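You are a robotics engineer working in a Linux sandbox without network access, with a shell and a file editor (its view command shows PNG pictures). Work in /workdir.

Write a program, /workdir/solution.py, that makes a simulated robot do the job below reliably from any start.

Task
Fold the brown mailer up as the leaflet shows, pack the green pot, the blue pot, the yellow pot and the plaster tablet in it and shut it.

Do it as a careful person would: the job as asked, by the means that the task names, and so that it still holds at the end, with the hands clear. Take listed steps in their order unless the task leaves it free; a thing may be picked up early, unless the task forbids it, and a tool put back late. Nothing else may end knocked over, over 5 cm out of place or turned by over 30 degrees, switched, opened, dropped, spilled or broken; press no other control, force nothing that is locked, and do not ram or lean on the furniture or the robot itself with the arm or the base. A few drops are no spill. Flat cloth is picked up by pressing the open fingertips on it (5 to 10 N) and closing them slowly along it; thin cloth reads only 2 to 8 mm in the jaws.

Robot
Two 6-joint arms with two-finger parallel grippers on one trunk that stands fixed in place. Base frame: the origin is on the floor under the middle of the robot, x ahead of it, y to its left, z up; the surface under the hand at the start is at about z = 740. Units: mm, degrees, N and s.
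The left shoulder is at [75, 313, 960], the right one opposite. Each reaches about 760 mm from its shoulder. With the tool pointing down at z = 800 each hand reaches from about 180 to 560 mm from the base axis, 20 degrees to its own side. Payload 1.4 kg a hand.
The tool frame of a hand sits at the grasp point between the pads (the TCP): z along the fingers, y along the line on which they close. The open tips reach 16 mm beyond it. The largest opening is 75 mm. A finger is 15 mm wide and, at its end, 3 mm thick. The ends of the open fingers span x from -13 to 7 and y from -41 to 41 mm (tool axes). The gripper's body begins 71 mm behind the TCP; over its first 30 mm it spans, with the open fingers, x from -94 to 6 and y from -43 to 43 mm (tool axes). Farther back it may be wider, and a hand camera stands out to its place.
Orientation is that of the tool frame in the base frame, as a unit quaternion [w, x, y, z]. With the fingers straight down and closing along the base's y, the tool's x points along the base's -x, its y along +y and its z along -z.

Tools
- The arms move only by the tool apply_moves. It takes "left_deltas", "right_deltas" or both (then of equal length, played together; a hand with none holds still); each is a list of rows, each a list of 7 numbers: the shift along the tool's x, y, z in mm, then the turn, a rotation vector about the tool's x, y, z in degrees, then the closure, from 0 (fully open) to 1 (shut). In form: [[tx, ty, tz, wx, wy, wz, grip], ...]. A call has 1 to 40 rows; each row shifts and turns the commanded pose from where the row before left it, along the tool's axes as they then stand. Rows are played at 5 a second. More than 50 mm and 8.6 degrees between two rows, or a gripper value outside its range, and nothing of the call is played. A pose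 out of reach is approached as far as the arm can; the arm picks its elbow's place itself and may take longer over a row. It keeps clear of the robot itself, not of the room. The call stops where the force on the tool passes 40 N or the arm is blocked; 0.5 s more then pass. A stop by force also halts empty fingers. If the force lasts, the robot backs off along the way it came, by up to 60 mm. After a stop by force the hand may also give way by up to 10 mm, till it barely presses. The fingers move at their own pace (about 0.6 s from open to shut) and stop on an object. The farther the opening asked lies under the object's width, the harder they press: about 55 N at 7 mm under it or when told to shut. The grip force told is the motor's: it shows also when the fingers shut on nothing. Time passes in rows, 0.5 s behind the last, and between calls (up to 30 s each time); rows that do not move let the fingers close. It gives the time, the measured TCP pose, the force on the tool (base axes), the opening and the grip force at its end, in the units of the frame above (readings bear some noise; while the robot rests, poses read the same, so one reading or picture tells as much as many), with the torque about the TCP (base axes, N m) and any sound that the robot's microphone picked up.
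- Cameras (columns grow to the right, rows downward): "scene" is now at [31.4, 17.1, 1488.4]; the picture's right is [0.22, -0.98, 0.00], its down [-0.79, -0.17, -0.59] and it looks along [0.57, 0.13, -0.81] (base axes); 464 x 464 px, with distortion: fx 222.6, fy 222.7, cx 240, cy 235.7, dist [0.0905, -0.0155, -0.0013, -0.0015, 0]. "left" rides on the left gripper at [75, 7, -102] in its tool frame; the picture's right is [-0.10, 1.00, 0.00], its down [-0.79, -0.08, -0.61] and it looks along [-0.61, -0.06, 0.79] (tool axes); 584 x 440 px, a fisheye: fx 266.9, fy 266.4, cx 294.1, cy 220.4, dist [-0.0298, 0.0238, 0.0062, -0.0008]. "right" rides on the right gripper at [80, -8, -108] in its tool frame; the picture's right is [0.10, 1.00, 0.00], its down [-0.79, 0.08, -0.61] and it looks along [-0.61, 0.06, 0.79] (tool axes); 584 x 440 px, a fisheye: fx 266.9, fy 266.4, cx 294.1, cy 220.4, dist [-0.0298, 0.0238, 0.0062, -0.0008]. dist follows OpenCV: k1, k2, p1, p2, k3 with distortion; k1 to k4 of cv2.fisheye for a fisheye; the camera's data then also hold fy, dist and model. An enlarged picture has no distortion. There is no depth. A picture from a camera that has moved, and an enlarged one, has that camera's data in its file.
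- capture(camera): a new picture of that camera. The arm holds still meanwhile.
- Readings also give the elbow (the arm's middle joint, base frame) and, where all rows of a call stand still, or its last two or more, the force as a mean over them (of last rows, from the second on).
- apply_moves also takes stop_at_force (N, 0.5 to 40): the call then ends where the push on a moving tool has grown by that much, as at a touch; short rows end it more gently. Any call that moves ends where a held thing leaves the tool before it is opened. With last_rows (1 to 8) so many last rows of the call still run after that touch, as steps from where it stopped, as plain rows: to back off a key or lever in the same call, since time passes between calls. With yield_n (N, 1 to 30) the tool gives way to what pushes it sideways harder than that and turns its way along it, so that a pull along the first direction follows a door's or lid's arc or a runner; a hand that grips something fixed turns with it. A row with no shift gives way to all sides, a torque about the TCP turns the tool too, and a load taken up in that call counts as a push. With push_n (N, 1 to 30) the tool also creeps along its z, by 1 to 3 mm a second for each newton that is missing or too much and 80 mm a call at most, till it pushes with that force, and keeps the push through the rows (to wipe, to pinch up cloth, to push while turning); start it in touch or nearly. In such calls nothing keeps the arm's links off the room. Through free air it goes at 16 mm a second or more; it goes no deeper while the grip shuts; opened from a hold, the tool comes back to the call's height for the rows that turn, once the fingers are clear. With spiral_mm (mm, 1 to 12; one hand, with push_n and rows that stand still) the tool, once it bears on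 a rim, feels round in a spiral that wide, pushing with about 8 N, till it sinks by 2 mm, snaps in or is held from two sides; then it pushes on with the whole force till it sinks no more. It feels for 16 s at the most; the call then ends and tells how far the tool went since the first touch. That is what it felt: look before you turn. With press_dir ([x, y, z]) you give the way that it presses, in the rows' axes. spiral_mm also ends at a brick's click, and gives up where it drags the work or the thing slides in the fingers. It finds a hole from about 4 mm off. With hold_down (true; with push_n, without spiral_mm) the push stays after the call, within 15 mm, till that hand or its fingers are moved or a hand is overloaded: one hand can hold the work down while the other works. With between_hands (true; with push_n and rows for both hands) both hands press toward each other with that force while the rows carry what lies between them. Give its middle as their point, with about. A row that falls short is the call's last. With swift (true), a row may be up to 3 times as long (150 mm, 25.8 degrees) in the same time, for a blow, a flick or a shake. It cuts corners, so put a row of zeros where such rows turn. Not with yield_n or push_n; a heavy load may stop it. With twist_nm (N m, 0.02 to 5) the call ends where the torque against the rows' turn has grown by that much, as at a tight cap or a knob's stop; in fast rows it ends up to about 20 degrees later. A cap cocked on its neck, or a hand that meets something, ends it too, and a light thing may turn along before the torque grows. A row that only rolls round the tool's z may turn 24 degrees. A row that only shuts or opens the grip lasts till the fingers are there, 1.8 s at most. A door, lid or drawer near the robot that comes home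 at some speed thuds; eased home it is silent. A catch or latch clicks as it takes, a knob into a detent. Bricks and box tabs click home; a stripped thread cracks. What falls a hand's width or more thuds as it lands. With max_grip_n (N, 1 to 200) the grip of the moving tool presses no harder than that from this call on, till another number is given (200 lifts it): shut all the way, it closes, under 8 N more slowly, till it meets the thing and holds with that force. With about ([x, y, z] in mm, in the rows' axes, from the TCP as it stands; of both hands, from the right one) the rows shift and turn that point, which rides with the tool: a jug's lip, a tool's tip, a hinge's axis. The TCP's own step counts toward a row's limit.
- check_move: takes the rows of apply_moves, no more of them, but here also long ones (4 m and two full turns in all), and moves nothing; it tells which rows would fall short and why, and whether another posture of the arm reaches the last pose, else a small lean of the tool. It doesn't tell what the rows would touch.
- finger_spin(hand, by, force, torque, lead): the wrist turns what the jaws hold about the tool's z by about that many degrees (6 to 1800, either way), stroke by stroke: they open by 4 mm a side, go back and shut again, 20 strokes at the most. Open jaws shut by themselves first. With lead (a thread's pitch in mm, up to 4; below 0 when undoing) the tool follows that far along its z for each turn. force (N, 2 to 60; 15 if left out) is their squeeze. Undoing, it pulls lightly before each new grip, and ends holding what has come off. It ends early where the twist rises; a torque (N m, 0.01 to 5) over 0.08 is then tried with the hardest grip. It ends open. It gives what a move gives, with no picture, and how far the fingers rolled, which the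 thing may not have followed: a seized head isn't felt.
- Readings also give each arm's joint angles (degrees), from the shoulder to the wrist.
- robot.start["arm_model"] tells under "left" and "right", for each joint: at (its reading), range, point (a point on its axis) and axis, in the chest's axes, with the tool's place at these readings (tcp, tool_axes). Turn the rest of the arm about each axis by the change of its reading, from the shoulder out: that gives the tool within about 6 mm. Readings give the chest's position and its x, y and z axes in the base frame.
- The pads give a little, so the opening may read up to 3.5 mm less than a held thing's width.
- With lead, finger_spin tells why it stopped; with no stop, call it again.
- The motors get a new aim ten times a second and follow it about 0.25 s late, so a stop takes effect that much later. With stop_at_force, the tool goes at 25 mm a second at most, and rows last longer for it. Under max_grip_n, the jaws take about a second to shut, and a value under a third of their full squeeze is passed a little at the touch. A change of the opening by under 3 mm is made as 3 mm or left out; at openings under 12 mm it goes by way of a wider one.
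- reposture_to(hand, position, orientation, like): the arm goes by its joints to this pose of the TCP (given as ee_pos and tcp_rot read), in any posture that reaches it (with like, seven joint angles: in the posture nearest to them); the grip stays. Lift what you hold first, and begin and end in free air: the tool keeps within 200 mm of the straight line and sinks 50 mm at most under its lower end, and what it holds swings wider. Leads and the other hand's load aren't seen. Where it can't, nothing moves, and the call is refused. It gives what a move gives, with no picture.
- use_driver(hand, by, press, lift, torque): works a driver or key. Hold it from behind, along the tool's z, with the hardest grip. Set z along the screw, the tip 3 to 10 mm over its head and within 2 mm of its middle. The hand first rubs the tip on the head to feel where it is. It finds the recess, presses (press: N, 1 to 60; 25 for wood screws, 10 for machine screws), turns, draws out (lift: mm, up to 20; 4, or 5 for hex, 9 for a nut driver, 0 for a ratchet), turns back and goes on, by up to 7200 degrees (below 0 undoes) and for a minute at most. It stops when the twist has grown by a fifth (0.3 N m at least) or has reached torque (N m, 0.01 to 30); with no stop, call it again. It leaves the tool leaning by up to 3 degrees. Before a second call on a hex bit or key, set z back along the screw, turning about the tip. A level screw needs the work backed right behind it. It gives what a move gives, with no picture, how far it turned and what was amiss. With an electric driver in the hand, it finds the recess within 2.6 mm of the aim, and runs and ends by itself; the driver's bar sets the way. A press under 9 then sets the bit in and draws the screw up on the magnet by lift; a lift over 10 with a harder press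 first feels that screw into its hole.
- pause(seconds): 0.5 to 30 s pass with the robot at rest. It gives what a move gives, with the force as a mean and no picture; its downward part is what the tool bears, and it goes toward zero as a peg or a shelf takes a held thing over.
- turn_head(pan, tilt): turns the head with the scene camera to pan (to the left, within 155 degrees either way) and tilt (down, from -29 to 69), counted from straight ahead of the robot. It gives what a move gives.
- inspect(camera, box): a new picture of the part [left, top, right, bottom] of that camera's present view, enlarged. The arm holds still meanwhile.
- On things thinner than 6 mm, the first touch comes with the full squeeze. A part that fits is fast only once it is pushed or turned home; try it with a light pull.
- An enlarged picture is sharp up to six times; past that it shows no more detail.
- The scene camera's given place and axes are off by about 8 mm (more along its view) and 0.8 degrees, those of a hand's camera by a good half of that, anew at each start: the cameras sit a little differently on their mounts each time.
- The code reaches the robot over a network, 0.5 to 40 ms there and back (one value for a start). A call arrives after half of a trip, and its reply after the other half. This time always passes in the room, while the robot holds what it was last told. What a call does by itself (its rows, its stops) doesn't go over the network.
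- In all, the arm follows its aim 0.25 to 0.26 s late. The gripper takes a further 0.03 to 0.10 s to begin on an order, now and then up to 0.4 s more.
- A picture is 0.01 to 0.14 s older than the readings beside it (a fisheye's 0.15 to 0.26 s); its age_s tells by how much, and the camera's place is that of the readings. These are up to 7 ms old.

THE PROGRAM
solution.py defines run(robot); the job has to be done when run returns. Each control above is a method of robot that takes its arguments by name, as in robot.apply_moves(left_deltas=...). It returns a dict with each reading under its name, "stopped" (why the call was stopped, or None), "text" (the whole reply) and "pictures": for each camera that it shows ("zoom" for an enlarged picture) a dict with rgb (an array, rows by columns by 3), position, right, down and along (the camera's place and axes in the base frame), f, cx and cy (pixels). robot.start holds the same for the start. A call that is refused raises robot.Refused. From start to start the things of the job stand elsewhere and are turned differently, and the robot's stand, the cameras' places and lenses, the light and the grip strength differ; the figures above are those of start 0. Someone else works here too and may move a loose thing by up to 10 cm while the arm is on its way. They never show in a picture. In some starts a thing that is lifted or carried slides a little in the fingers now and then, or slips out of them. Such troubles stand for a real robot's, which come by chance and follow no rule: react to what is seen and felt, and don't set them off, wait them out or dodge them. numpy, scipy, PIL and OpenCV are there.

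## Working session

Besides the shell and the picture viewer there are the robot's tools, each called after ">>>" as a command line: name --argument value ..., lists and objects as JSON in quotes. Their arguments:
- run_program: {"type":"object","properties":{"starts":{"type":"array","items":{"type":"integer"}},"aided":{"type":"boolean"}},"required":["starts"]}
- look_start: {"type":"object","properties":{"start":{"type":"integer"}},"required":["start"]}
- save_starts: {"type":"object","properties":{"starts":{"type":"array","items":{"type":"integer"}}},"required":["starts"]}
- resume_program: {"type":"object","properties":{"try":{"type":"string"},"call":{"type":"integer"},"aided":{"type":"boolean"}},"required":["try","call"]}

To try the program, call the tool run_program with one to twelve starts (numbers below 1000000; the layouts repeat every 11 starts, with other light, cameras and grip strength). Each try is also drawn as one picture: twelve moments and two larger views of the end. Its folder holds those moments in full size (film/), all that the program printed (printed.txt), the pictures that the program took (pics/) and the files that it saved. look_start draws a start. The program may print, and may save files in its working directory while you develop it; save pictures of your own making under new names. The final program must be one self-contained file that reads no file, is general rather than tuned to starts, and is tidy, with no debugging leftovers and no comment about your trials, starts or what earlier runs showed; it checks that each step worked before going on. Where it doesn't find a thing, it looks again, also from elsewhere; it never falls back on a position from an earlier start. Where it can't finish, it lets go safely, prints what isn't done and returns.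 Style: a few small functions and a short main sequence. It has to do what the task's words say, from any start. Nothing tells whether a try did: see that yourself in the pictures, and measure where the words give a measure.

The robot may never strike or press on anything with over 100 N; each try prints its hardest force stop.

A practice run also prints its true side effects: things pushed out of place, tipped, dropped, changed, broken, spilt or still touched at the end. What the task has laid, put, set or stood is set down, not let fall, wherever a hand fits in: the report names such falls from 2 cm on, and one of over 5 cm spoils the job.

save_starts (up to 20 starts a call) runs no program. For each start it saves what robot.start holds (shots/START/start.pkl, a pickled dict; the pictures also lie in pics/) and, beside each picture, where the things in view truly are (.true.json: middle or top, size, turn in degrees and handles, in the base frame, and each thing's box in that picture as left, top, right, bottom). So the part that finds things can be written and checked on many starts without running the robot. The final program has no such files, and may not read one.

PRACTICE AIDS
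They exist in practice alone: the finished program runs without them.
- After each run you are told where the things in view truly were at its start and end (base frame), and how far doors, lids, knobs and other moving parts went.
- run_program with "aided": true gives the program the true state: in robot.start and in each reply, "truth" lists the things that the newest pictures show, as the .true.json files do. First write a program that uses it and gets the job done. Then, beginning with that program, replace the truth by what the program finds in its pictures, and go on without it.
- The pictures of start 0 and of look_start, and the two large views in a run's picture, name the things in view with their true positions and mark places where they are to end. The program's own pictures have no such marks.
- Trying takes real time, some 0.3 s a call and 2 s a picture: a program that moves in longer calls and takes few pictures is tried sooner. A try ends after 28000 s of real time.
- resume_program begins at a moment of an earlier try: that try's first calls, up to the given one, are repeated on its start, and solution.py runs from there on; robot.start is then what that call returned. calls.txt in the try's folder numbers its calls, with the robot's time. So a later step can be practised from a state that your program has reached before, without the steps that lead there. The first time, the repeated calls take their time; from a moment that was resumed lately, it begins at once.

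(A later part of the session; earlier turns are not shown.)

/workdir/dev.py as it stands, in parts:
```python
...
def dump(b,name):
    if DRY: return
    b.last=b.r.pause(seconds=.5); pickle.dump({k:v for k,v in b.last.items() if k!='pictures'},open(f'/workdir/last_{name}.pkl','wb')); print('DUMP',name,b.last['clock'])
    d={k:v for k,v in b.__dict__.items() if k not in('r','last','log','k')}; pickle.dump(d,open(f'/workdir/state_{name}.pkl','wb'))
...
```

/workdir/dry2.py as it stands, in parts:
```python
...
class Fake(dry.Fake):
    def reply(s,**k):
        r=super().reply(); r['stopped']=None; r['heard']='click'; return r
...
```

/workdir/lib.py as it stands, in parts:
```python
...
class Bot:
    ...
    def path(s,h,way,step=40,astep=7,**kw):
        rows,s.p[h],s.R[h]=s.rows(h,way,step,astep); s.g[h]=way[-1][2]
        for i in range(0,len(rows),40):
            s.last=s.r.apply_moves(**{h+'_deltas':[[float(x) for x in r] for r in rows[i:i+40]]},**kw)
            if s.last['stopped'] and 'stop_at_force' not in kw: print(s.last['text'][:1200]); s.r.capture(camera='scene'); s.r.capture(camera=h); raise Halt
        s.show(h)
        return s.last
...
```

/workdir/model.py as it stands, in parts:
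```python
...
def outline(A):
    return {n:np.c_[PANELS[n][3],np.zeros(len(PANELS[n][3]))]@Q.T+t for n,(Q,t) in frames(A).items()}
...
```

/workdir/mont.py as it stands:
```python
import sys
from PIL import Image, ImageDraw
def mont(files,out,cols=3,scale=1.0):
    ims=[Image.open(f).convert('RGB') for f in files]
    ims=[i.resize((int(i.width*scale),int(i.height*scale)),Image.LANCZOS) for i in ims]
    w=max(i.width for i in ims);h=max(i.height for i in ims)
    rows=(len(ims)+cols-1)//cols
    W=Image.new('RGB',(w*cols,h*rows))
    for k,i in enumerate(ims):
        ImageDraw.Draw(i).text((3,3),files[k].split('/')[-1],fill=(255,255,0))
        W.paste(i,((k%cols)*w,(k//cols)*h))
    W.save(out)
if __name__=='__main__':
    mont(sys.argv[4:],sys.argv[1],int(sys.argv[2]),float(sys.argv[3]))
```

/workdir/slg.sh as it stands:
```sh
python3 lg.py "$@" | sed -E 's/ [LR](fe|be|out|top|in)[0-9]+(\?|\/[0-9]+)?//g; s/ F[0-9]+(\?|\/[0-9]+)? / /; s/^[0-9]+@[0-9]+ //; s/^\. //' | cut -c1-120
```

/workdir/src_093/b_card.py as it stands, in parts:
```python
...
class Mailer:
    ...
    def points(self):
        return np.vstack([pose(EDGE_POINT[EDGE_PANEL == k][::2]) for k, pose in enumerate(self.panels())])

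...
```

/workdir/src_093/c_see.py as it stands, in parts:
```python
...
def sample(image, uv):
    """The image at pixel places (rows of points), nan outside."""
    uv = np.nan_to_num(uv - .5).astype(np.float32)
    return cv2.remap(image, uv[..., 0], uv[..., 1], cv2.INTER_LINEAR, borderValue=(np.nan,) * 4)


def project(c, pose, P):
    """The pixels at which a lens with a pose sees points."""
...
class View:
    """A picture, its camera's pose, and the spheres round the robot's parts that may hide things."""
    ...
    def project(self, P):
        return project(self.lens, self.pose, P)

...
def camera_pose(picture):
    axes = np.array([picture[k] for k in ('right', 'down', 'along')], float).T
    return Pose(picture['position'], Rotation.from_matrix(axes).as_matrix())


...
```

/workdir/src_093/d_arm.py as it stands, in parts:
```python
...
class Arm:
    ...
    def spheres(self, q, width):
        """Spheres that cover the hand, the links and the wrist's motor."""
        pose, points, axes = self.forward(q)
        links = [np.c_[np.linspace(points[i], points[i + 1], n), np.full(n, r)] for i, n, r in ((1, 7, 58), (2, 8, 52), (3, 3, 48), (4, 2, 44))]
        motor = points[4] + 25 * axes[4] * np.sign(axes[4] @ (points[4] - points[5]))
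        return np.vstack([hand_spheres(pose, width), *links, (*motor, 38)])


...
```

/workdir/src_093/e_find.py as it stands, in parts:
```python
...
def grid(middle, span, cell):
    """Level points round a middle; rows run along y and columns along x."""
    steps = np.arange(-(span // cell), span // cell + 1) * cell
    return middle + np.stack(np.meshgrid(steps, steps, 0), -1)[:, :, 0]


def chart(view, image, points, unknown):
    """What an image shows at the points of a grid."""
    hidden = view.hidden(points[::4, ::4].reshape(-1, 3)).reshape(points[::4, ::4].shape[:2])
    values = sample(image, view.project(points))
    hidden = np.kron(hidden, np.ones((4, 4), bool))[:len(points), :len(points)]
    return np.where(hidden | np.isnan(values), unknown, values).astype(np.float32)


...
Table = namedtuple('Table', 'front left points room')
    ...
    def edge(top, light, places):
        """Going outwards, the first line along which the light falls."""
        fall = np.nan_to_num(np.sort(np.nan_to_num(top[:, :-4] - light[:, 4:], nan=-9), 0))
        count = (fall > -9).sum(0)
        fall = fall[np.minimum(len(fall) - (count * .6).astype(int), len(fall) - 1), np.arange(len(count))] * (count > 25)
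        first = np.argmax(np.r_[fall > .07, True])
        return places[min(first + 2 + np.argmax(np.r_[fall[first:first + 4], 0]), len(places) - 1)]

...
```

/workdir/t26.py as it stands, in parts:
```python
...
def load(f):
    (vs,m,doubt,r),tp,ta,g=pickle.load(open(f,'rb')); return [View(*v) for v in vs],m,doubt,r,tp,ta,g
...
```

```bash
cd /workdir; for d in runs/083_* runs/091_* runs/093_*; do echo -n "$d: "; grep -E "get_under (8[0-9]|9[0-9]) l" $d/log.txt | grep -E "\[ *42 +-9[5-8] +[23][0-9]\]" | sed -E 's/.*off (\[[^]]*\]).*/\1/' | tr '\n' ' '; echo; done; grep -h "blocked" runs/0[789]*/log.txt | grep TROUBLE | cut -c1-100 | sed -E 's/^[0-9]+@[0-9]+ //' | sort | uniq -c; grep -h -o "the arm was blocked[^\"]*" runs/093_start70/printed.txt runs/093_start70/calls.txt | head -3
```

```text
runs/083_start35: [ 3 50 36] [ 3 16  9] 
runs/083_start37: [ 7 47 35] [ 3 13  7] 
runs/083_start38: [ 2 11  6] 
runs/083_start39: [ 2 48 36] [ 1 11  6] 
runs/083_start41: [-1 47 36] [ 0 15  9] 
runs/083_start43: [5 8 3] 
runs/083_start44: [3 8 4] 
runs/083_start45: [ 4 48 37] [ 2 15 11] 
runs/083_start47: [ 4 10  3] 
runs/083_start51: 
runs/083_start53: [ 1 47 35] [ 4 13  6] 
runs/091_start55: [ 1 49 37] [ 2 15 10] 
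runs/091_start56: [ 4 11  5] 
runs/091_start57: [ 3 48 36] [ 2 14  8] 
runs/091_start58: [ 6 46 34] [ 1 12  8] 
runs/091_start59: [ 7 48 36] [ 9 47 36] [ 3 15  8] 
runs/091_start60: [ 4 49 39] [ 1 16 11] 
runs/091_start61: [-1 45 34] [ 0 11  6] 
runs/091_start62: [ 4 48 37] [ 3 12  6] 
runs/091_start63: [3 8 5] 
runs/091_start64: [3 8 3] 
runs/091_start65: 
runs/093_start66: [ 3 10  6] 
runs/093_start67: [ 5 49 35] [ 2 15  6] 
runs/093_start68: [ 2 10  6] 
runs/093_start69: [5 8 2] 
runs/093_start70: [ 8 48 35] [ 5 16  8] [ 3 13  7] 
runs/093_start71: [-1 33 23] [-6 29 22] [-6 28 20] [-4 26 17] [-3 27 21] [-2 26 20] [-2 26 20] [ 0 24 17] [-1 25 19] 
runs/093_start72: [-2 43 33] [ 2 12  5] 
runs/093_start73: [ 3 48 37] [ 2 15  8] 
runs/093_start74: [ 1 48 37] [ 0 13  8] 
runs/093_start75: [-1 45 35] [ 3 13  7] 
runs/093_start76: [-2 42 32] [ 2 12  7] 
      1 TROUBLE walls stopped in row 11 (right hand): the arm was blocked (hand on something outside
      3 TROUBLE walls stopped in row 12 (right hand): the arm was blocked (hand on something outside)
      2 TROUBLE walls stopped in row 13 (left hand): the arm was blocked (hand on something outside)
      2 TROUBLE walls stopped in row 4 (right hand): the arm was blocked (hand on something outside)
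      4 TROUBLE walls stopped in row 8 (left hand): the arm was blocked (hand on something outside);
      2 TROUBLE walls stopped in row 9 (left hand): the arm was blocked (hand on something outside);
      1 TROUBLE walls stopped in row 9 (left hand): the arm was blocked (hand on something outside); 
```

```bash
cd /workdir; sed -n '/== done clear/,$p' runs/093_start71/log.txt | grep -E "look (lay|follows)|slide" | cut -c1-110 | head -50
```

```text
71@112 look lay_square - q0.97 [447 -47 -93] err [-0.3 -0.1  0. ] 
72@113   . slide 269 l [ 438 -183  199] off [-2 -1  2] w74.5 F 2 
73@117   . slide 271 l [161 -65  55] off [-3 -3 -3] w0.0 F 3 
74@120   . slide 271 r [161  65  55] off [1 3 0] w0.0 F 3 
75@121   . slide 272 l [161 -65  -3] off [-3 -2  3] w0.0 F 6 
75@121   . slide 272 r [161  65  -3] off [1 0 5] w0.0 F 5 
76@123   . slide 274 l [147 -50  -3] off [ 10 -17   3] w0.0 F 12 
76@123   . slide 274 r [146  51  -3] off [ 9 13  6] w0.0 F 7 
77@123 look follows - q0.99 [447 -47 -93] err [-0.3 -0.   0.1] 
78@124   . slide 274 l [169 -57  -1] off [-4 -6  1] w0.0 F 5 
78@124   . slide 274 r [130  23  -5] off [ 9 16  7] w0.0 F 9 
79@124 look follows - q0.98 [440 -35 -96] err [0.2 0.7 0.2] 
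80@125   . slide 274 l [177 -65  -5] off [-8  3  6] w0.0 F 7 
80@125   . slide 274 r [124  10  -4] off [14 17  7] w0.0 F 7 
81@125 look follows - q0.98 [ 428  -20 -101] err [0.2 0.1 0.2] 
82@126   . slide 274 l [178 -75  -6] off [-6 11  7] w0.0 F 9 
82@126   . slide 274 r [121   6  -2] off [15 15  4] w0.0 F 4 
83@126 look follows - q0.98 [ 415    0 -107] err [-0.3  0.6  0.4] 
84@127   . slide 278 l [164 -87  -7] off [-5 20  8] w0.0 F 6 
84@127   . slide 278 r [126  22   1] off [19 13  2] w0.0 F 8 
85@129   . slide 279 l [159 -67  56] off [-3  0  1] w0.0 F 2 
85@129   . slide 279 r [145  36  58] off [ 0 -2 -2] w0.0 F 3 
86@129 look lay_square - q0.98 [ 402   14 -110] err [-0.4  0.4  0.8] 
128@216 look lay_square - q0.94 [ 414   19 -115] err [-0.   0.3  0.1] F6?
129@218   . slide 269 l [ 292 -286  181] off [ 0  0 -1] w75.1 F 4 
130@221   . slide 271 l [161  65  55] off [-3  0 -1] w0.0 F 3 
131@225   . slide 271 r [161 -65  55] off [-1  0 -2] w0.0 F 4 
132@227   . slide 272 l [161  65  -3] off [-2  0  7] w0.0 F 9 
132@227   . slide 272 r [161 -65  -3] off [1 1 0] w0.0 F 3 
133@228   . slide 274 l [146  51  -3] off [ 8 12  7] w0.0 F 3 
133@228   . slide 274 r [147 -50  -6] off [ 2  0 -1] w0.0 F 5 
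134@228 look follows - q0.94 [ 418   21 -114] err [-4.5 -0.8  0.1] F5? B7?
135@229   . slide 274 l [142  38  -7] off [ 8 21  9] w0.0 F 3 
135@229   . slide 274 r [155 -50 -14] off [-3 -3  6] w0.0 F 9 
136@229 look follows - q0.97 [ 420   21 -113] err [-1.  -0.4 -0.1] F4? B6?
137@230   . slide 274 l [140  25  -2] off [ 9 16  5] w0.0 F 2 
137@230   . slide 274 r [161 -50  -7] off [-2 -3  5] w0.0 F 3 
138@230 look follows - q0.97 [ 415   20 -109] err [ 0.2 -0.7 -0.1] F4? B5?
139@231   . slide 274 l [140  27  -4] off [ 8 15  7] w0.0 F 7 
139@231   . slide 274 r [160 -51  -6] off [-2 -4  3] w0.0 F 4 
140@231 look follows - q0.98 [ 408   20 -106] err [-0.9  0.5  0.5] B5?
141@232   . slide 278 l [138  29  -5] off [ 8 22  8] w0.0 F 12 
141@232   . slide 278 r [161 -54  -7] off [-5 -2  4] w0.0 F 6 
142@233   . slide 279 l [146  50  58] off [ 4 -2 -2] w0.0 F 6 
142@233   . slide 279 r [157 -56  52] off [ 0  0 -1] w0.0 F 3 
143@233 look lay_square - q0.93 [ 408   18 -103] err [2.3 0.5 0.3] F8?
185@319 look lay_square - q0.96 [ 413   22 -107] err [-0.8  0.4  0.2] F5? B5?
```

```bash
cd /workdir; cat src/e_find.py | sed -n 1,92p; cat > t38.py <<'E'
import sys,glob,pickle; sys.path.insert(0,'/workdir/src'); sys.path.insert(0,'/workdir')
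from j_main import *
for d in sorted(glob.glob('runs/09[13]_*')+glob.glob('runs/083_*'),key=lambda d:int(d.split('start')[1])%11):
    out=[]
    for n in('survey','clear'):
        try: rig=pickle.load(open(f'{d}/state_{n}.pkl','rb'))[0]; out.append((round(rig.table.front),round(rig.table.left)))
        except Exception as e: out.append(None)
    print(d,int(d.split('start')[1])%11,out)
E
python3 t38.py
```

```text
from d_arm import *

# ---------------------------------------------------------------- finding things

POT = np.array([heading(a) * 18 + z * Z for a in range(0, 360, 20) for z in (19, 28)])
TABLET = 'plaster tablet'
BLOCK = np.array([(a * 24, b * 16, z) for a in (-1, 1) for b in (-1, 1) for z in (0, 20)], float)
Kind = namedtuple('Kind', 'tint hue_range solid yaws width grip')
THINGS = {'green pot': Kind((-.2, .32), 22, POT, [0], 36, 23),
          'blue pot': Kind((-.31, -.33), 22, POT, [0], 36, 23),
          'yellow pot': Kind((.19, .7), 10, POT, [0], 36, 23),
          TABLET: Kind((.15, .07), 19, BLOCK, range(0, 180, 5), 48, 20)}


def grid(middle, span, cell):
    """Level points round a middle; rows run along y and columns along x."""
    steps = np.arange(-(span // cell), span // cell + 1) * cell
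    return middle + np.stack(np.meshgrid(steps, steps, 0), -1)[:, :, 0]


def chart(view, image, points, unknown):
    """What an image shows at the points of a grid."""
    hidden = view.hidden(points[::4, ::4].reshape(-1, 3)).reshape(points[::4, ::4].shape[:2])
    values = sample(image, view.project(points))
    hidden = np.kron(hidden, np.ones((4, 4), bool))[:len(points), :len(points)]
    return np.where(hidden | np.isnan(values), unknown, values).astype(np.float32)


def match(view, likeness, solids, middle, span, cell, yaws):
    """The place and turn on the table, within a span of a middle, at which solids best cover the likeness; and how well."""
    top, eye, best = max(s[:, 2].max() for s in solids) * .8, view.pose.p, (-1, None)
    middle = vec(*middle[:2], TABLE + top)
    shadows = [[on_table(*middle[:2], yaw)(s) - eye for s in solids] for yaw in yaws]
    shadows = [[(eye + s * (middle[2] - eye[2]) / s[:, 2:] - middle)[:, :2] / cell for s in each] for each in shadows]
    ring = int(np.ceil(max(7, 2.5 * cell) / cell))
    half = int(max(np.abs(s).max() for each in shadows for s in each)) + ring + 1
    points = grid(middle, span + half * cell, cell)
    seen = chart(view, likeness.astype(np.float32), points, .4)
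    for yaw, each in zip(yaws, shadows):
        shape = np.zeros((2 * half + 1,) * 2, np.uint8)
        for s in each:
            cv2.fillConvexPoly(shape, cv2.convexHull(np.int32((s + half) * 16)), 1, shift=4)
        rim = cv2.dilate(shape, cv2.getStructuringElement(cv2.MORPH_ELLIPSE, (2 * ring + 1,) * 2)) - shape
        scores = cv2.matchTemplate(seen, np.float32(shape / shape.sum() - rim / rim.sum()), cv2.TM_CCORR)
        _, score, _, (i, j) = cv2.minMaxLoc(scores)
        if score > best[0]:
            best = score, on_table(*points[j + half, i + half, :2], yaw)
    return best


def find_thing(view, name, middle, span, shade=0):
    """How well a pot or the tablet matches near a place, and its pose there."""
    kind, light = THINGS[name], view.light + shade
    ratio = view.tint.astype(np.float32).view(np.complex64)[..., 0] / complex(*kind.tint)
    likeness = (np.abs(np.angle(ratio, deg=True)) < kind.hue_range) & (np.abs(ratio) > .5) & (np.abs(ratio) < 2.6) & (light > -1.3)
    likeness = likeness * np.clip((light + 1.5) / .8, 0, 1)
    pose = match(view, likeness, [kind.solid], middle, span, 2.5, kind.yaws[::3])[1]
    return match(view, likeness, [kind.solid], pose.p, 9, .75, kind.yaws)


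def find_mailer(view, mailer, middle, span, yaws):
    likeness = np.where(np.isnan(view.brown), .4, (view.brown > .55) & (view.tint @ unit(CARD_TINT) < .7))
    return Mailer(match(view, likeness, mailer.solids(), middle, span, 5, yaws)[1], mailer.angles)


Table = namedtuple('Table', 'front left points room')


def find_table(view, blank):
    """The table's front and left edge, and for points on it the distance to the nearest thing or edge."""
    points = grid(vec(450, 0, TABLE), 550, 2.5)
    panels = blank.pose([outline.mean(0) for outline in OUTLINES])
    xs, ys, x, y = points[0, :, 0], points[:, 0, 1], panels[:, 0].min() + 40, panels[:, 1].max() - 40
    light, a, b = (chart(view, m, points, np.nan) for m in (view.light, *np.moveaxis(view.tint, -1, 0).copy()))
    plain = np.hypot(a, b) < .11
    top = np.where(plain, light, np.nan)

    def edge(top, light, places):
        """Going outwards, the first line along which the light falls."""
        fall = np.nan_to_num(np.sort(np.nan_to_num(top[:, :-4] - light[:, 4:], nan=-9), 0))
        count = (fall > -9).sum(0)
        fall = fall[np.minimum(len(fall) - (count * .6).astype(int), len(fall) - 1), np.arange(len(count))] * (count > 25)
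        first = np.argmax(np.r_[fall > .07, True])
        return places[min(first + 2 + np.argmax(np.r_[fall[first:first + 4], 0]), len(places) - 1)]

    across, nearer = np.abs(ys) < 250, np.flatnonzero((xs < x) & (xs > 170))[::-1]
    front = edge(top[across][:, nearer], light[across][:, nearer], xs[nearer])
    along = (xs > front + 15) & (xs < front + 350)
    left = edge(top[ys > y][:, along].T, light[ys > y][:, along].T, ys[ys > y])
    free = cv2.blur(np.float32(plain & (light > -.8)), (3, 3)) > .5
    free &= (xs > front) & (xs < front + 350) & (ys < left)[:, None]
    return Table(front, left, points, cv2.distanceTransform(np.uint8(free), cv2.DIST_L2, 5) * 2.5)
runs/091_start55 0 [(265, 410), (265, 408)]
runs/093_start66 0 [(265, 408), (265, 408)]
runs/083_start44 0 [(268, 408), (268, 408)]
runs/091_start56 1 [(320, 455), (320, 458)]
runs/093_start67 1 [(315, 458), (315, 458)]
runs/083_start45 1 [(318, 455), (318, 455)]
runs/093_start68 2 [(268, 398), (268, 398)]
runs/091_start57 2 [(270, 395), (270, 395)]
runs/083_start35 2 [(270, 398), (270, 398)]
runs/093_start69 3 [(315, 408), (315, 405)]
runs/091_start58 3 [(315, 405), (315, 405)]
runs/083_start47 3 [(315, 408), (315, 408)]
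runs/093_start70 4 [(370, 450), (370, 450)]
runs/091_start59 4 [(370, 452), (370, 452)]
runs/083_start37 4 [(370, 452), (370, 450)]
runs/091_start60 5 [(322, 332), (328, 332)]
runs/093_start71 5 [(192, 338), (192, 338)]
runs/083_start38 5 [(328, 332), (328, 332)]
runs/091_start61 6 [(225, 358), (225, 358)]
runs/093_start72 6 [(222, 358), (222, 358)]
runs/083_start39 6 [(222, 358), (222, 358)]
runs/091_start62 7 [(310, 315), (310, 315)]
runs/093_start73 7 [(312, 315), (312, 315)]
runs/083_start51 7 [(310, 315), (310, 315)]
runs/091_start63 8 [(220, 420), (220, 420)]
runs/093_start74 8 [(218, 420), (218, 420)]
runs/083_start41 8 [(218, 420), (218, 420)]
runs/091_start64 9 [(212, 475), (212, 475)]
runs/093_start75 9 [(218, 472), (218, 472)]
runs/083_start53 9 [(215, 475), (215, 475)]
runs/091_start65 10 [(268, 308), (268, 310)]
runs/093_start76 10 [(265, 310), (265, 310)]
runs/083_start43 10 [(268, 310), (268, 310)]
```

```bash
cd /workdir; ls runs/093_start71/pics | head -40 | tr '\n' ' '; ls runs/091_start60/pics | head -30 | tr '\n' ' '; sed -n 1,60p src/c_see.py
```

```text
000_left.json 000_left.png 000_right.json 000_right.png 000_scene.json 000_scene.png 005_scene.json 005_scene.png 006_zoom.json 006_zoom.png 009_left.json 009_left.png 011_left.json 011_left.png 014_left.json 014_left.png 016_left.json 016_left.png 019_left.json 019_left.png 023_right.json 023_right.png 026_right.json 026_right.png 029_right.json 029_right.png 031_right.json 031_right.png 034_right.json 034_right.png 037_scene.json 037_scene.png 038_zoom.json 038_zoom.png 039_scene.json 039_scene.png 041_zoom.json 041_zoom.png 042_zoom.json 042_zoom.png 000_left.json 000_left.png 000_right.json 000_right.png 000_scene.json 000_scene.png 005_scene.json 005_scene.png 006_zoom.json 006_zoom.png 009_left.json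 009_left.png 011_left.json 011_left.png 014_left.json 014_left.png 016_left.json 016_left.png 019_left.json 019_left.png 023_right.json 023_right.png 026_right.json 026_right.png 029_right.json 029_right.png 031_right.json 031_right.png 034_right.json 034_right.png from b_card import *

# ---------------------------------------------------------------- pictures

CARD_TINT = vec(.165, .245)       # log(R/G), log(G/B) of the card against white


def sample(image, uv):
    """The image at pixel places (rows of points), nan outside."""
    uv = np.nan_to_num(uv - .5).astype(np.float32)
    return cv2.remap(image, uv[..., 0], uv[..., 1], cv2.INTER_LINEAR, borderValue=(np.nan,) * 4)


def project(c, pose, P):
    """The pixels at which a lens with a pose sees points."""
    x, y, z = np.moveaxis(pose.inv()(P), -1, 0)
    if c.get('model') == 'fisheye':
        r = np.hypot(x, y) + 1e-9
        t = np.minimum(np.arctan2(r, z), 1.5)
        k = t * np.polyval([*c['dist'][::-1], 1], t * t) / r
        a, b = x * k, y * k
    else:
        a, b = x / np.maximum(z, 1), y / np.maximum(z, 1)
        k1, k2, p1, p2, k3 = c.get('dist', [0] * 5)
        rr = a * a + b * b
        k = np.polyval([k3, k2, k1, 1], np.minimum(rr, 3))
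        a, b = a * k + 2 * p1 * a * b + p2 * (rr + 2 * a * a), b * k + p1 * (rr + 2 * b * b) + 2 * p2 * a * b
    return np.stack([c['cx'] + c['f'] * a, c['cy'] + c.get('fy', c['f']) * b], -1)


class View:
    """A picture, its camera's pose, and the spheres round the robot's parts that may hide things."""

    def __init__(self, picture, pose=None, spheres=np.zeros((0, 4))):
        self.lens, self.pose, self.spheres = picture, pose or camera_pose(picture), spheres
        x = np.log(cv2.GaussianBlur(picture['rgb'].astype(np.float32), (0, 0), .8) + 6)
        tint = -np.diff(x, axis=2)
        white = (x[..., 1] > np.log(95)) & (np.abs(tint).max(2) < .2)
        self.tint = tint - (np.median(tint[white][::7], 0) if white.any() else 0)
        self.light = x[..., 1] - (np.median(x[..., 1][white][::7]) if white.any() else 5)
        brown = self.tint @ (CARD_TINT / (CARD_TINT @ CARD_TINT))
        stray = np.abs(self.tint @ (unit(CARD_TINT)[::-1] * (1, -1)))
        self.brown = (np.clip(brown, 0, 1.4) * (stray < .07 + .04 * brown) * (brown < 3)).astype(np.float32)
        self.brown[x[..., 1] < np.log(15)] = np.nan

    def project(self, P):
        return project(self.lens, self.pose, P)

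    def hidden(self, P, margin=0):
        """Which points have a part of the robot in front of them."""
        ray, C = P - self.pose.p, self.spheres[:, :3] - self.pose.p
        along = unit(ray) @ C.T
        near = (C * C).sum(1) - along ** 2 < (self.spheres[:, 3] + margin * np.linalg.norm(C, axis=1)) ** 2
        return (near & (along > 0) & (along < np.linalg.norm(ray, axis=1)[:, None] + self.spheres[:, 3])).any(1)


def camera_pose(picture):
    axes = np.array([picture[k] for k in ('right', 'down', 'along')], float).T
    return Pose(picture['position'], Rotation.from_matrix(axes).as_matrix())
```

```bash
cd /workdir; python3 mont.py m.png 2 1.7 runs/093_start71/pics/039_scene.png runs/091_start60/pics/039_scene.png; ls runs/091_start60/pics | sed -n 31,44p | tr '\n' ' '
```

```text
037_scene.json 037_scene.png 038_zoom.json 038_zoom.png 039_scene.json 039_scene.png 041_zoom.json 041_zoom.png 042_zoom.json 042_zoom.png 043_scene.json 043_scene.png 045_left.json 045_left.png 
```

View /workdir/m.png

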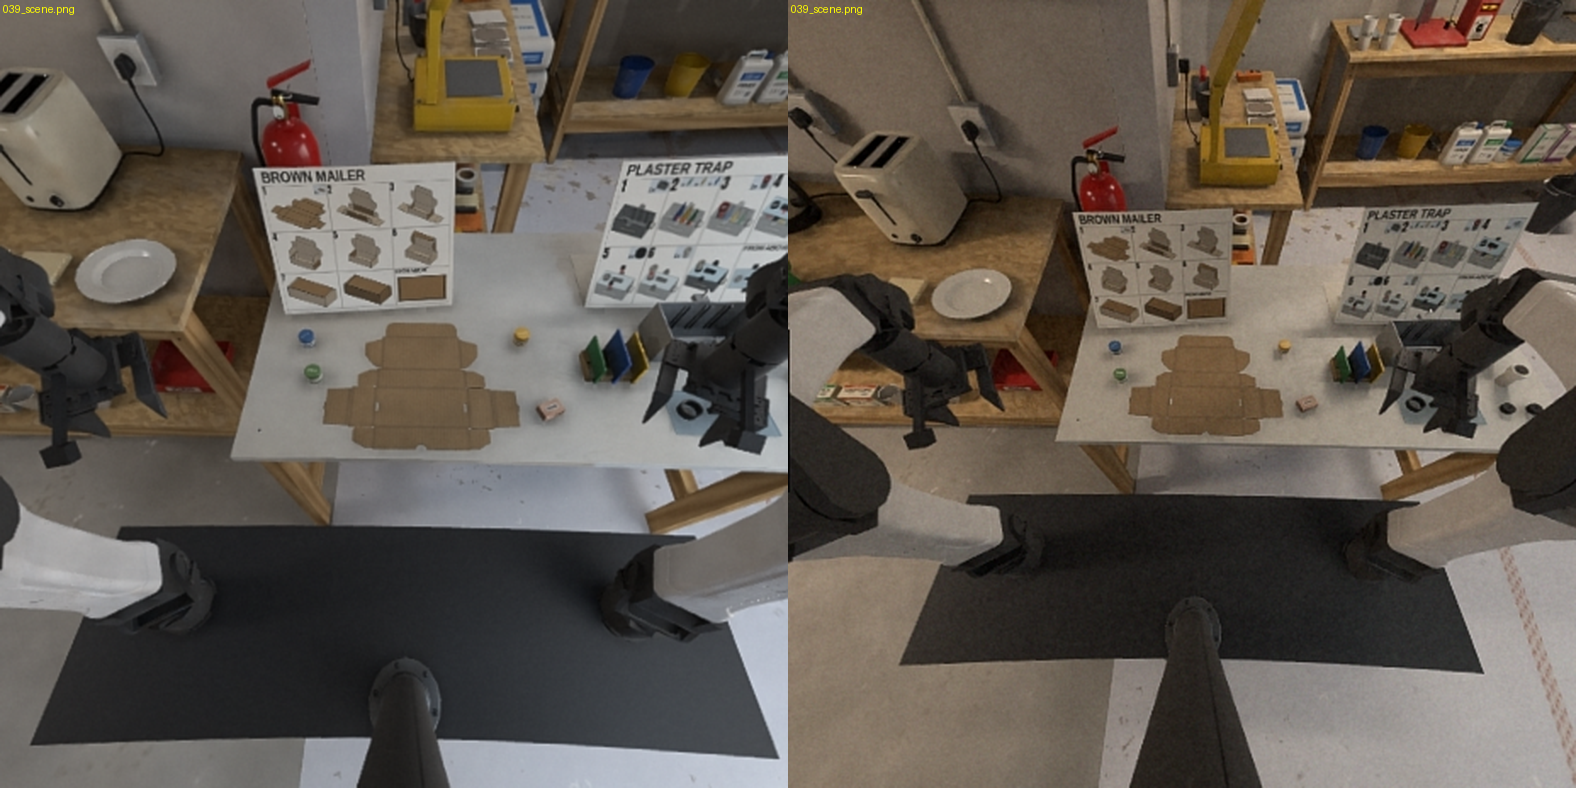

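```bash
cd /workdir; cat > t39.py <<'E'
import sys,glob,pickle; sys.path.insert(0,'/workdir/src'); sys.path.insert(0,'/workdir')
from j_main import *
np.set_printoptions(precision=0,suppress=True,linewidth=250)
seen=set(); data=[]
for d in sorted(glob.glob('runs/0[6-9]*_start*'))[::-1]:
    s=int(d.split('start')[1])
    if s in seen: continue
    try: rig=pickle.load(open(f'{d}/state_survey.pkl','rb'))[0]; view=View(rig.lens,camera_pose(rig.lens)@rig.head,np.vstack([h.spheres(h.forward and vec(rig.reply[h.h+'_joint angles'])[JOINTS]+h.error,75) for h in rig.hands.values()]))
    except Exception as e: continue
    seen.add(s); data.append((s,rig.lens,view.pose,view.spheres,rig.mailer))
data.sort(key=lambda d:(d[0]%11,d[0])); pickle.dump(data,open('tables.pkl','wb')); print(len(data),[d[0] for d in data])
E
python3 t39.py
cat > t40.py <<'E'
import sys,glob,pickle; sys.path.insert(0,'/workdir/src'); sys.path.insert(0,'/workdir')
from j_main import *
np.set_printoptions(precision=0,suppress=True,linewidth=250)
FR=[266,318,269,315,370,325,223,311,219,215,267]
for s,lens,pose,sph,blank in pickle.load(open('tables.pkl','rb')):
    view=View(lens,pose,sph); points = grid(vec(450, 0, TABLE), 550, 2.5); xs,ys=points[0,:,0],points[:,0,1]
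    light, a, b = (chart(view, m, points, np.nan) for m in (view.light, *np.moveaxis(view.tint, -1, 0).copy()))
    plain=np.hypot(a,b)<.11; across=np.abs(ys)<250
    C=np.stack([light,a,b],-1)[across]; top=np.where(plain[across][...,None],C,np.nan)
    d=top[:,4:]-C[:,:-4]; x=xs[2:-2]
    import warnings; warnings.simplefilter('ignore')
    med=np.nanmedian(d,0); ok=(~np.isnan(d[...,0])).sum(0)>25
    q=np.nanquantile(d[...,0],.4,axis=0)
    f=FR[s%11]; on=(x>f+12)&(x<f+150)&ok; at=(abs(x-f)<10)
    print(s,s%11,'fall40 edge %.0f top %.0f'%(100*np.nanmax(q[at]),100*np.nanmax(q[on])),'| med',100*med[at][np.nanargmax(np.linalg.norm(med[at],axis=1))],'top',100*np.nanmax(abs(med[on]),0))
E
python3 t40.py
```

```text
71 [0, 11, 22, 33, 44, 55, 66, 1, 12, 23, 34, 45, 56, 67, 2, 13, 24, 35, 57, 68, 3, 14, 25, 36, 47, 58, 69, 4, 15, 26, 37, 59, 70, 5, 16, 27, 38, 60, 71, 6, 17, 28, 39, 61, 72, 7, 18, 29, 40, 51, 62, 73, 8, 19, 30, 41, 63, 74, 9, 20, 31, 42, 53, 64, 75, 10, 21, 32, 43, 65, 76]
0 0 fall40 edge 35 top 0 | med [36.  0.  3.] top [2. 1. 1.]
11 0 fall40 edge 43 top 1 | med [45. -1.  0.] top [2. 1. 1.]
22 0 fall40 edge 26 top 1 | med [29. -1. -0.] top [2. 0. 0.]
33 0 fall40 edge 44 top 1 | med [45. -1.  1.] top [2. 0. 0.]
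44 0 fall40 edge 26 top -0 | med [29. -1.  0.] top [2. 0. 0.]
55 0 fall40 edge 41 top 0 | med [41. -1.  1.] top [2. 0. 0.]
66 0 fall40 edge 21 top -0 | med [23. -1.  1.] top [2. 0. 0.]
1 1 fall40 edge 18 top -1 | med [19.  1.  2.] top [3. 1. 1.]
12 1 fall40 edge 21 top 1 | med [22.  0.  1.] top [4. 1. 1.]
23 1 fall40 edge 19 top 0 | med [21. -1.  0.] top [5. 1. 1.]
34 1 fall40 edge 27 top -0 | med [30.  1.  3.] top [3. 0. 1.]
45 1 fall40 edge 17 top -0 | med [18. -0.  1.] top [2. 0. 1.]
56 1 fall40 edge 25 top -0 | med [26.  1.  2.] top [2. 1. 0.]
67 1 fall40 edge 9 top -0 | med [10.  0.  2.] top [4. 0. 0.]
2 2 fall40 edge 27 top 1 | med [32. -0.  1.] top [2. 1. 1.]
13 2 fall40 edge 26 top -0 | med [33.  0.  1.] top [2. 0. 0.]
24 2 fall40 edge 21 top 1 | med [25.  1.  3.] top [2. 1. 1.]
35 2 fall40 edge 28 top 1 | med [32.  0.  0.] top [2. 1. 0.]
57 2 fall40 edge 21 top 0 | med [25.  1.  3.] top [1. 0. 0.]
68 2 fall40 edge 25 top 1 | med [26.  1.  2.] top [2. 0. 0.]
3 3 fall40 edge 11 top -0 | med [14.  3.  4.] top [2. 1. 1.]
14 3 fall40 edge 20 top -0 | med [21.  3.  5.] top [1. 1. 1.]
25 3 fall40 edge 25 top 0 | med [26.  1.  2.] top [2. 0. 0.]
36 3 fall40 edge 24 top -0 | med [25.  3.  5.] top [2. 0. 1.]
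47 3 fall40 edge 50 top 0 | med [50.  0. -0.] top [2. 0. 1.]
58 3 fall40 edge 13 top -0 | med [13.  0.  2.] top [1. 0. 0.]
69 3 fall40 edge 18 top -0 | med [20.  1.  3.] top [2. 1. 1.]
4 4 fall40 edge 10 top 3 | med [11.  2.  3.] top [4. 1. 0.]
15 4 fall40 edge 33 top 4 | med [35.  0.  1.] top [5. 0. 1.]
26 4 fall40 edge 13 top 2 | med [13.  1.  3.] top [4. 1. 1.]
37 4 fall40 edge 22 top 4 | med [23. -1.  0.] top [5. 1. 1.]
59 4 fall40 edge 37 top 3 | med [41.  0.  1.] top [3. 1. 1.]
70 4 fall40 edge 26 top 3 | med [27. -1.  1.] top [4. 1. 1.]
5 5 fall40 edge 11 top 0 | med [13.  1.  2.] top [2. 3. 3.]
16 5 fall40 edge 11 top 0 | med [15. -0.  0.] top [5. 1. 1.]
27 5 fall40 edge 11 top 0 | med [14.  0.  1.] top [1. 0. 1.]
38 5 fall40 edge 9 top 0 | med [11.  1.  2.] top [6. 1. 2.]
60 5 fall40 edge 15 top 0 | med [17.  0.  1.] top [2. 1. 1.]
71 5 fall40 edge 5 top 0 | med [12. -0.  0.] top [1. 0. 1.]
6 6 fall40 edge 34 top 2 | med [35.  2.  5.] top [3. 0. 0.]
17 6 fall40 edge 31 top 3 | med [35.  2.  5.] top [4. 1. 1.]
28 6 fall40 edge 43 top 2 | med [47. -2.  0.] top [3. 0. 0.]
39 6 fall40 edge 29 top 2 | med [31.  2.  5.] top [3. 0. 0.]
61 6 fall40 edge 25 top 2 | med [28.  1.  3.] top [3. 0. 0.]
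72 6 fall40 edge 24 top 3 | med [24.  1.  3.] top [3. 1. 0.]
7 7 fall40 edge 29 top 1 | med [31.  0.  2.] top [2. 1. 1.]
18 7 fall40 edge 11 top 0 | med [13.  2.  4.] top [2. 0. 1.]
29 7 fall40 edge 11 top 0 | med [12.  2.  4.] top [2. 0. 1.]
40 7 fall40 edge 8 top 0 | med [9. 1. 3.] top [2. 1. 1.]
51 7 fall40 edge 9 top 1 | med [10.  2.  4.] top [2. 1. 1.]
62 7 fall40 edge 19 top 1 | med [20.  2.  3.] top [2. 1. 1.]
73 7 fall40 edge 13 top 0 | med [14.  1.  2.] top [3. 1. 1.]
8 8 fall40 edge 33 top 1 | med [34.  1.  6.] top [2. 1. 1.]
19 8 fall40 edge 5 top 2 | med [-7.  2.  4.] top [3. 0. 0.]
30 8 fall40 edge 7 top 1 | med [10.  2.  4.] top [1. 0. 0.]
41 8 fall40 edge 42 top 1 | med [45. -1.  0.] top [2. 0. 0.]
63 8 fall40 edge 15 top 1 | med [19.  0.  1.] top [1. 0. 0.]
74 8 fall40 edge 29 top 1 | med [33.  1.  2.] top [1. 1. 1.]
9 9 fall40 edge 26 top 2 | med [31.  0.  2.] top [4. 1. 1.]
20 9 fall40 edge 28 top 2 | med [37.  0.  2.] top [3. 0. 1.]
31 9 fall40 edge 7 top 3 | med [13.  0.  3.] top [4. 1. 0.]
42 9 fall40 edge 9 top 3 | med [15.  2.  4.] top [5. 1. 1.]
53 9 fall40 edge 14 top 3 | med [19.  1.  3.] top [4. 1. 1.]
64 9 fall40 edge 12 top 3 | med [19.  1.  3.] top [4. 1. 1.]
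75 9 fall40 edge 25 top 2 | med [33.  0.  3.] top [3. 1. 1.]
10 10 fall40 edge 59 top -0 | med [60. -0.  1.] top [2. 0. 0.]
21 10 fall40 edge 40 top 1 | med [43. -1.  1.] top [4. 1. 0.]
32 10 fall40 edge 31 top 1 | med [33.  0.  2.] top [3. 1. 1.]
43 10 fall40 edge 29 top 0 | med [31.  1.  4.] top [3. 1. 1.]
65 10 fall40 edge 32 top 1 | med [33.  0.  2.] top [4. 0. 1.]
76 10 fall40 edge 18 top 0 | med [22.  0.  2.] top [3. 1. 1.]
```

```bash
cd /workdir; cat > t41.py <<'E'
import sys,glob,pickle; sys.path.insert(0,'/workdir/src'); sys.path.insert(0,'/workdir')
from j_main import *
ims=[]
for s,lens,pose,sph,blank in pickle.load(open('tables.pkl','rb')):
    if s not in (71,19,30,31,40,51,38,67,4,42,3,16): continue
    view=View(lens,pose,sph); P=np.stack(np.meshgrid(np.arange(520,150,-2.),np.arange(560,-460,-2.),TABLE,indexing='ij'),-1)[:,:,0]
    im=sample(lens['rgb'].astype(np.float32),view.project(P)); m=np.nanmedian(im[:60]); im=np.uint8(np.clip((np.nan_to_num(im)-m)*2+150,0,255))
    im=np.ascontiguousarray(im[...,::-1]); cv2.putText(im,str(s),(5,20),0,.7,(0,255,255),2); ims.append(im)
cv2.imwrite('m.png',np.vstack([np.hstack(ims[i:i+3]) for i in range(0,12,3)]))
E
python3 t41.py
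```

```text
(no output)
```

View /workdir/m.png

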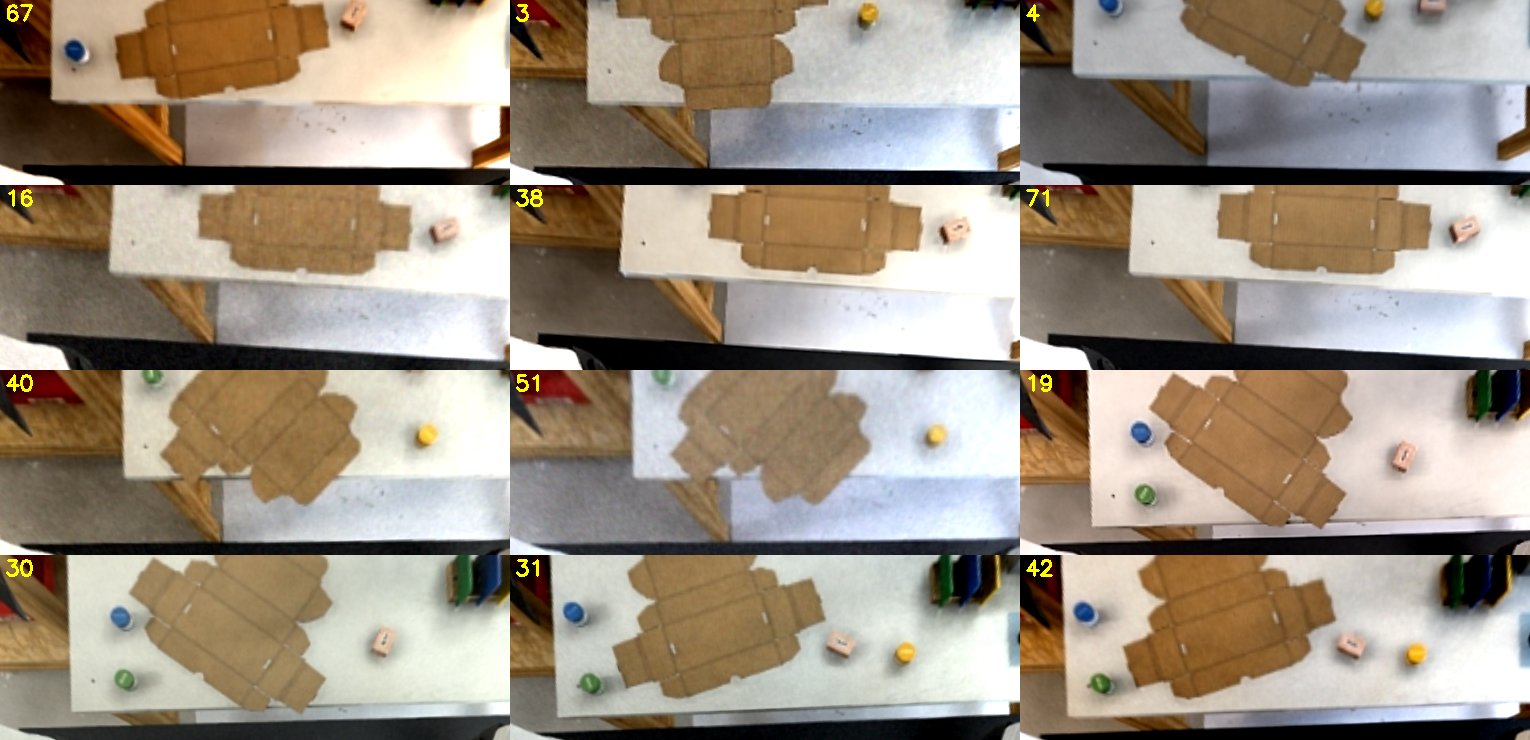

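```bash
cd /workdir; cat > t42.py <<'E'
import sys,glob,pickle,warnings; sys.path.insert(0,'/workdir/src'); sys.path.insert(0,'/workdir')
from j_main import *
warnings.simplefilter('ignore')
np.set_printoptions(precision=0,suppress=True,linewidth=250)
FR=[266,318,269,315,370,325,223,311,219,215,267]
def prof(step,q):
    step=np.nan_to_num(step,nan=-9); rows,columns=np.indices(step.shape); falls=[]
    for skew in np.linspace(-.08,.08,17):
        fall=np.sort(step[rows,np.clip(columns+np.int32(np.round(skew*(rows-len(step)/2))),0,step.shape[1]-1)],0)
        count=(fall>-9).sum(0)
        falls.append(fall[np.minimum(len(fall)-(count*q).astype(int),len(fall)-1),np.arange(len(count))]*(count>25))
    return np.max(falls,0)
res={}
for s,lens,pose,sph,blank in pickle.load(open('tables.pkl','rb')):
    view=View(lens,pose,sph); points = grid(vec(450, 0, TABLE), 550, 2.5); xs,ys=points[0,:,0],points[:,0,1]
    light, a, b = (chart(view, m, points, np.nan) for m in (view.light, *np.moveaxis(view.tint, -1, 0).copy()))
    plain=np.hypot(a,b)<.11; f=FR[s%11]
    for name,im,gap,q,lo,hi in [('L4',light,4,.6,-250,250),('L3',light,3,.6,-250,250),('L4q5',light,4,.5,-250,250),('T4',light+a+b,4,.6,-250,250),('T4q5',light+a+b,4,.5,-250,250),('T2',light+2*(a+b),4,.6,-250,250),('L4w',light,4,.6,-150,300),('L4wq5',light,4,.5,-150,300),('T4wq5',light+a+b,4,.5,-150,300)]:
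        across=(ys>lo)&(ys<hi); top=np.where(plain,im,np.nan)[across][:,::-1]; I=im[across][:,::-1]
        p=prof(top[:,:-gap]-I[:,gap:],q); x=xs[::-1][gap//2:gap//2+len(p)]
        res.setdefault(name,[]).append((s,100*p[abs(x-f)<10].max(),100*p[(x>f+25)&(x<f+170)].max()))
for k,v in res.items():
    v=np.array(v); i=np.argsort(v[:,1])[:6]; j=np.argsort(-v[:,2])[:6]
    print(k,'edge',[(int(a),round(b)) for a,b in v[i,:2]],'top',[(int(a),round(b)) for a,b in v[j][:,[0,2]]])
E
python3 t42.py
```

```text
L4 edge [(40, 8), (67, 9), (51, 9), (4, 11), (18, 11), (19, 11)] top [(15, 5), (37, 4), (4, 4), (26, 4), (12, 4), (64, 4)]
L3 edge [(40, 7), (51, 7), (67, 8), (4, 9), (29, 9), (18, 10)] top [(15, 4), (37, 3), (4, 3), (12, 3), (64, 3), (17, 3)]
L4q5 edge [(40, 10), (67, 10), (51, 10), (4, 11), (29, 12), (58, 13)] top [(5, 22), (27, 21), (60, 10), (71, 9), (16, 8), (38, 6)]
T4 edge [(67, 13), (19, 13), (40, 14), (58, 14), (51, 15), (38, 15)] top [(15, 5), (37, 5), (12, 4), (70, 4), (4, 3), (51, 3)]
T4q5 edge [(67, 14), (19, 14), (58, 15), (40, 16), (51, 16), (38, 16)] top [(60, 11), (5, 9), (38, 6), (15, 5), (27, 5), (37, 5)]
T2 edge [(19, 13), (58, 17), (67, 17), (40, 17), (38, 18), (23, 18)] top [(5, 5), (62, 5), (51, 5), (38, 4), (23, 4), (15, 4)]
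L4w edge [(67, 11), (58, 13), (26, 14), (38, 15), (19, 15), (5, 16)] top [(55, 33), (0, 31), (66, 28), (33, 28), (22, 28), (11, 28)]
L4wq5 edge [(67, 11), (58, 13), (26, 16), (38, 17), (5, 18), (3, 18)] top [(55, 34), (0, 31), (33, 30), (22, 29), (66, 29), (11, 29)]
T4wq5 edge [(67, 13), (58, 15), (19, 17), (23, 18), (51, 18), (45, 19)] top [(60, 17), (5, 16), (38, 14), (11, 12), (27, 11), (55, 11)]
```

```bash
cd /workdir; python3 - <<'E'
import re
p='src/e_find.py'; s=open(p).read()
i=s.index('def find_table')
s=s[:i]+'''def first_edge(change, places):
    """Going outwards, the first place at which it gets darker or bluer all along a line, which may run a little askew."""
    step = np.nan_to_num(change[..., 0] + np.maximum(0, change[..., 1]), nan=-9)
    (rows, columns), fall = np.indices(step.shape), 0
    for skew in np.linspace(-.08, .08, 17):
        lines = np.sort(step[rows, np.clip(columns + np.int32(np.round(skew * (rows - len(step) / 2))), 0, columns.max())], 0)
        count = (lines > -9).sum(0)
        fall = np.maximum(fall, lines[-1 - np.int32(count * .6), columns[0]] * (count > 25))
    first = np.argmax(np.r_[fall > .09, True])
    return places[min(first + 2 + np.argmax(np.r_[fall[first:first + 10], 0]), len(places) - 1)]


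def find_table(view, blank):
    """The table's front and left edge, and for points on it the distance to the nearest thing or edge."""
    points = grid(vec(450, 0, TABLE), 550, 2.5)
    panels = blank.pose([outline.mean(0) for outline in OUTLINES])
    xs, ys, x, y = points[0, :, 0], points[:, 0, 1], panels[:, 0].min() + 40, panels[:, 1].max() - 40
    light, a, b = (chart(view, m, points, np.nan) for m in (view.light, *np.moveaxis(view.tint, -1, 0).copy()))
    plain, colour = np.hypot(a, b) < .11, np.dstack([light, a + b])
    top = np.where(plain[..., None], colour, np.nan)
    across, nearer = np.abs(ys) < 250, np.flatnonzero((xs < x) & (xs > 170))[::-1]
    front = first_edge(top[across][:, nearer[:-4]] - colour[across][:, nearer[4:]], xs[nearer])
    along, farther = (xs > front + 15) & (xs < front + 350), np.flatnonzero(ys > y)
    left = first_edge((top[farther[:-4]] - colour[farther[4:]])[:, along].swapaxes(0, 1), ys[farther])
    free = cv2.blur(np.float32(plain & (light > -.8)), (3, 3)) > .5
    free &= (xs > front) & (xs < front + 350) & (ys < left)[:, None]
    return Table(front, left, points, cv2.distanceTransform(np.uint8(free), cv2.DIST_L2, 5) * 2.5)
'''
open(p,'w').write(s)
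E
cat > t43.py <<'E'
import sys,glob,pickle,warnings; sys.path.insert(0,'/workdir/src'); sys.path.insert(0,'/workdir')
from j_main import *
r={}
t=time.time()
for s,lens,pose,sph,blank in pickle.load(open('tables.pkl','rb')):
    T=find_table(View(lens,pose,sph),blank); r.setdefault(s%11,[]).append((s,round(T.front),round(T.left)))
for k,v in r.items(): print(k,*[f'{a}:{b}/{c}' for a,b,c in v])
print(time.time()-t)
E
python3 t43.py
```

```text
0 0:265/420 11:265/422 22:268/418 33:265/418 44:268/418 55:265/410 66:265/412
1 1:320/465 12:320/462 23:318/465 34:320/470 45:318/462 56:320/462 67:318/465
2 2:270/405 13:270/405 24:268/408 35:268/408 57:270/402 68:268/402
3 3:315/410 14:315/422 25:315/412 36:315/412 47:318/418 58:315/412 69:315/412
4 4:368/460 15:370/460 26:370/458 37:368/460 59:368/462 70:368/460
5 5:325/342 16:328/340 27:328/340 38:330/338 60:328/338 71:325/342
6 6:222/362 17:222/362 28:220/362 39:222/365 61:225/365 72:222/368
7 7:308/330 18:310/322 29:308/330 40:308/322 51:308/328 62:310/330 73:310/325
8 8:218/425 19:222/430 30:220/430 41:218/425 63:220/430 74:218/425
9 9:215/485 20:215/482 31:215/485 42:215/482 53:215/488 64:215/482 75:215/482
10 10:268/320 21:265/322 32:265/320 43:265/318 65:265/310 76:268/320
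6.00552773475647
```

```bash
cd /workdir; python3 - <<'E'
p='src/e_find.py'; s=open(p).read()
s=s.replace('''    return places[min(first + 2 + np.argmax(np.r_[fall[first:first + 10], 0]), len(places) - 1)]
''','''    peak = np.r_[fall[first:first + 10], 0]
    return places[min(first + 2 + np.argmax(peak >= .75 * peak.max()), len(places) - 1)]
''')
open(p,'w').write(s)
E
python3 t43.py
```

```text
0 0:268/408 11:268/415 22:270/410 33:268/410 44:268/412 55:268/408 66:268/410
1 1:322/460 12:325/458 23:322/460 34:322/458 45:322/460 56:322/460 67:322/462
2 2:272/400 13:272/398 24:270/398 35:272/400 57:272/398 68:270/400
3 3:322/410 14:320/415 25:320/410 36:320/408 47:322/412 58:320/410 69:320/412
4 4:372/458 15:372/458 26:372/455 37:372/458 59:370/458 70:372/455
5 5:330/335 16:330/332 27:330/335 38:330/332 60:330/332 71:330/335
6 6:225/358 17:225/358 28:222/358 39:225/360 61:225/362 72:225/358
7 7:325/322 18:328/318 29:325/318 40:325/320 51:328/318 62:325/322 73:322/318
8 8:222/422 19:222/428 30:222/422 41:220/420 63:222/422 74:220/420
9 9:218/478 20:218/475 31:218/478 42:218/478 53:218/480 64:218/478 75:218/478
10 10:270/310 21:268/308 32:270/310 43:270/310 65:270/308 76:270/315
6.050593137741089
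```

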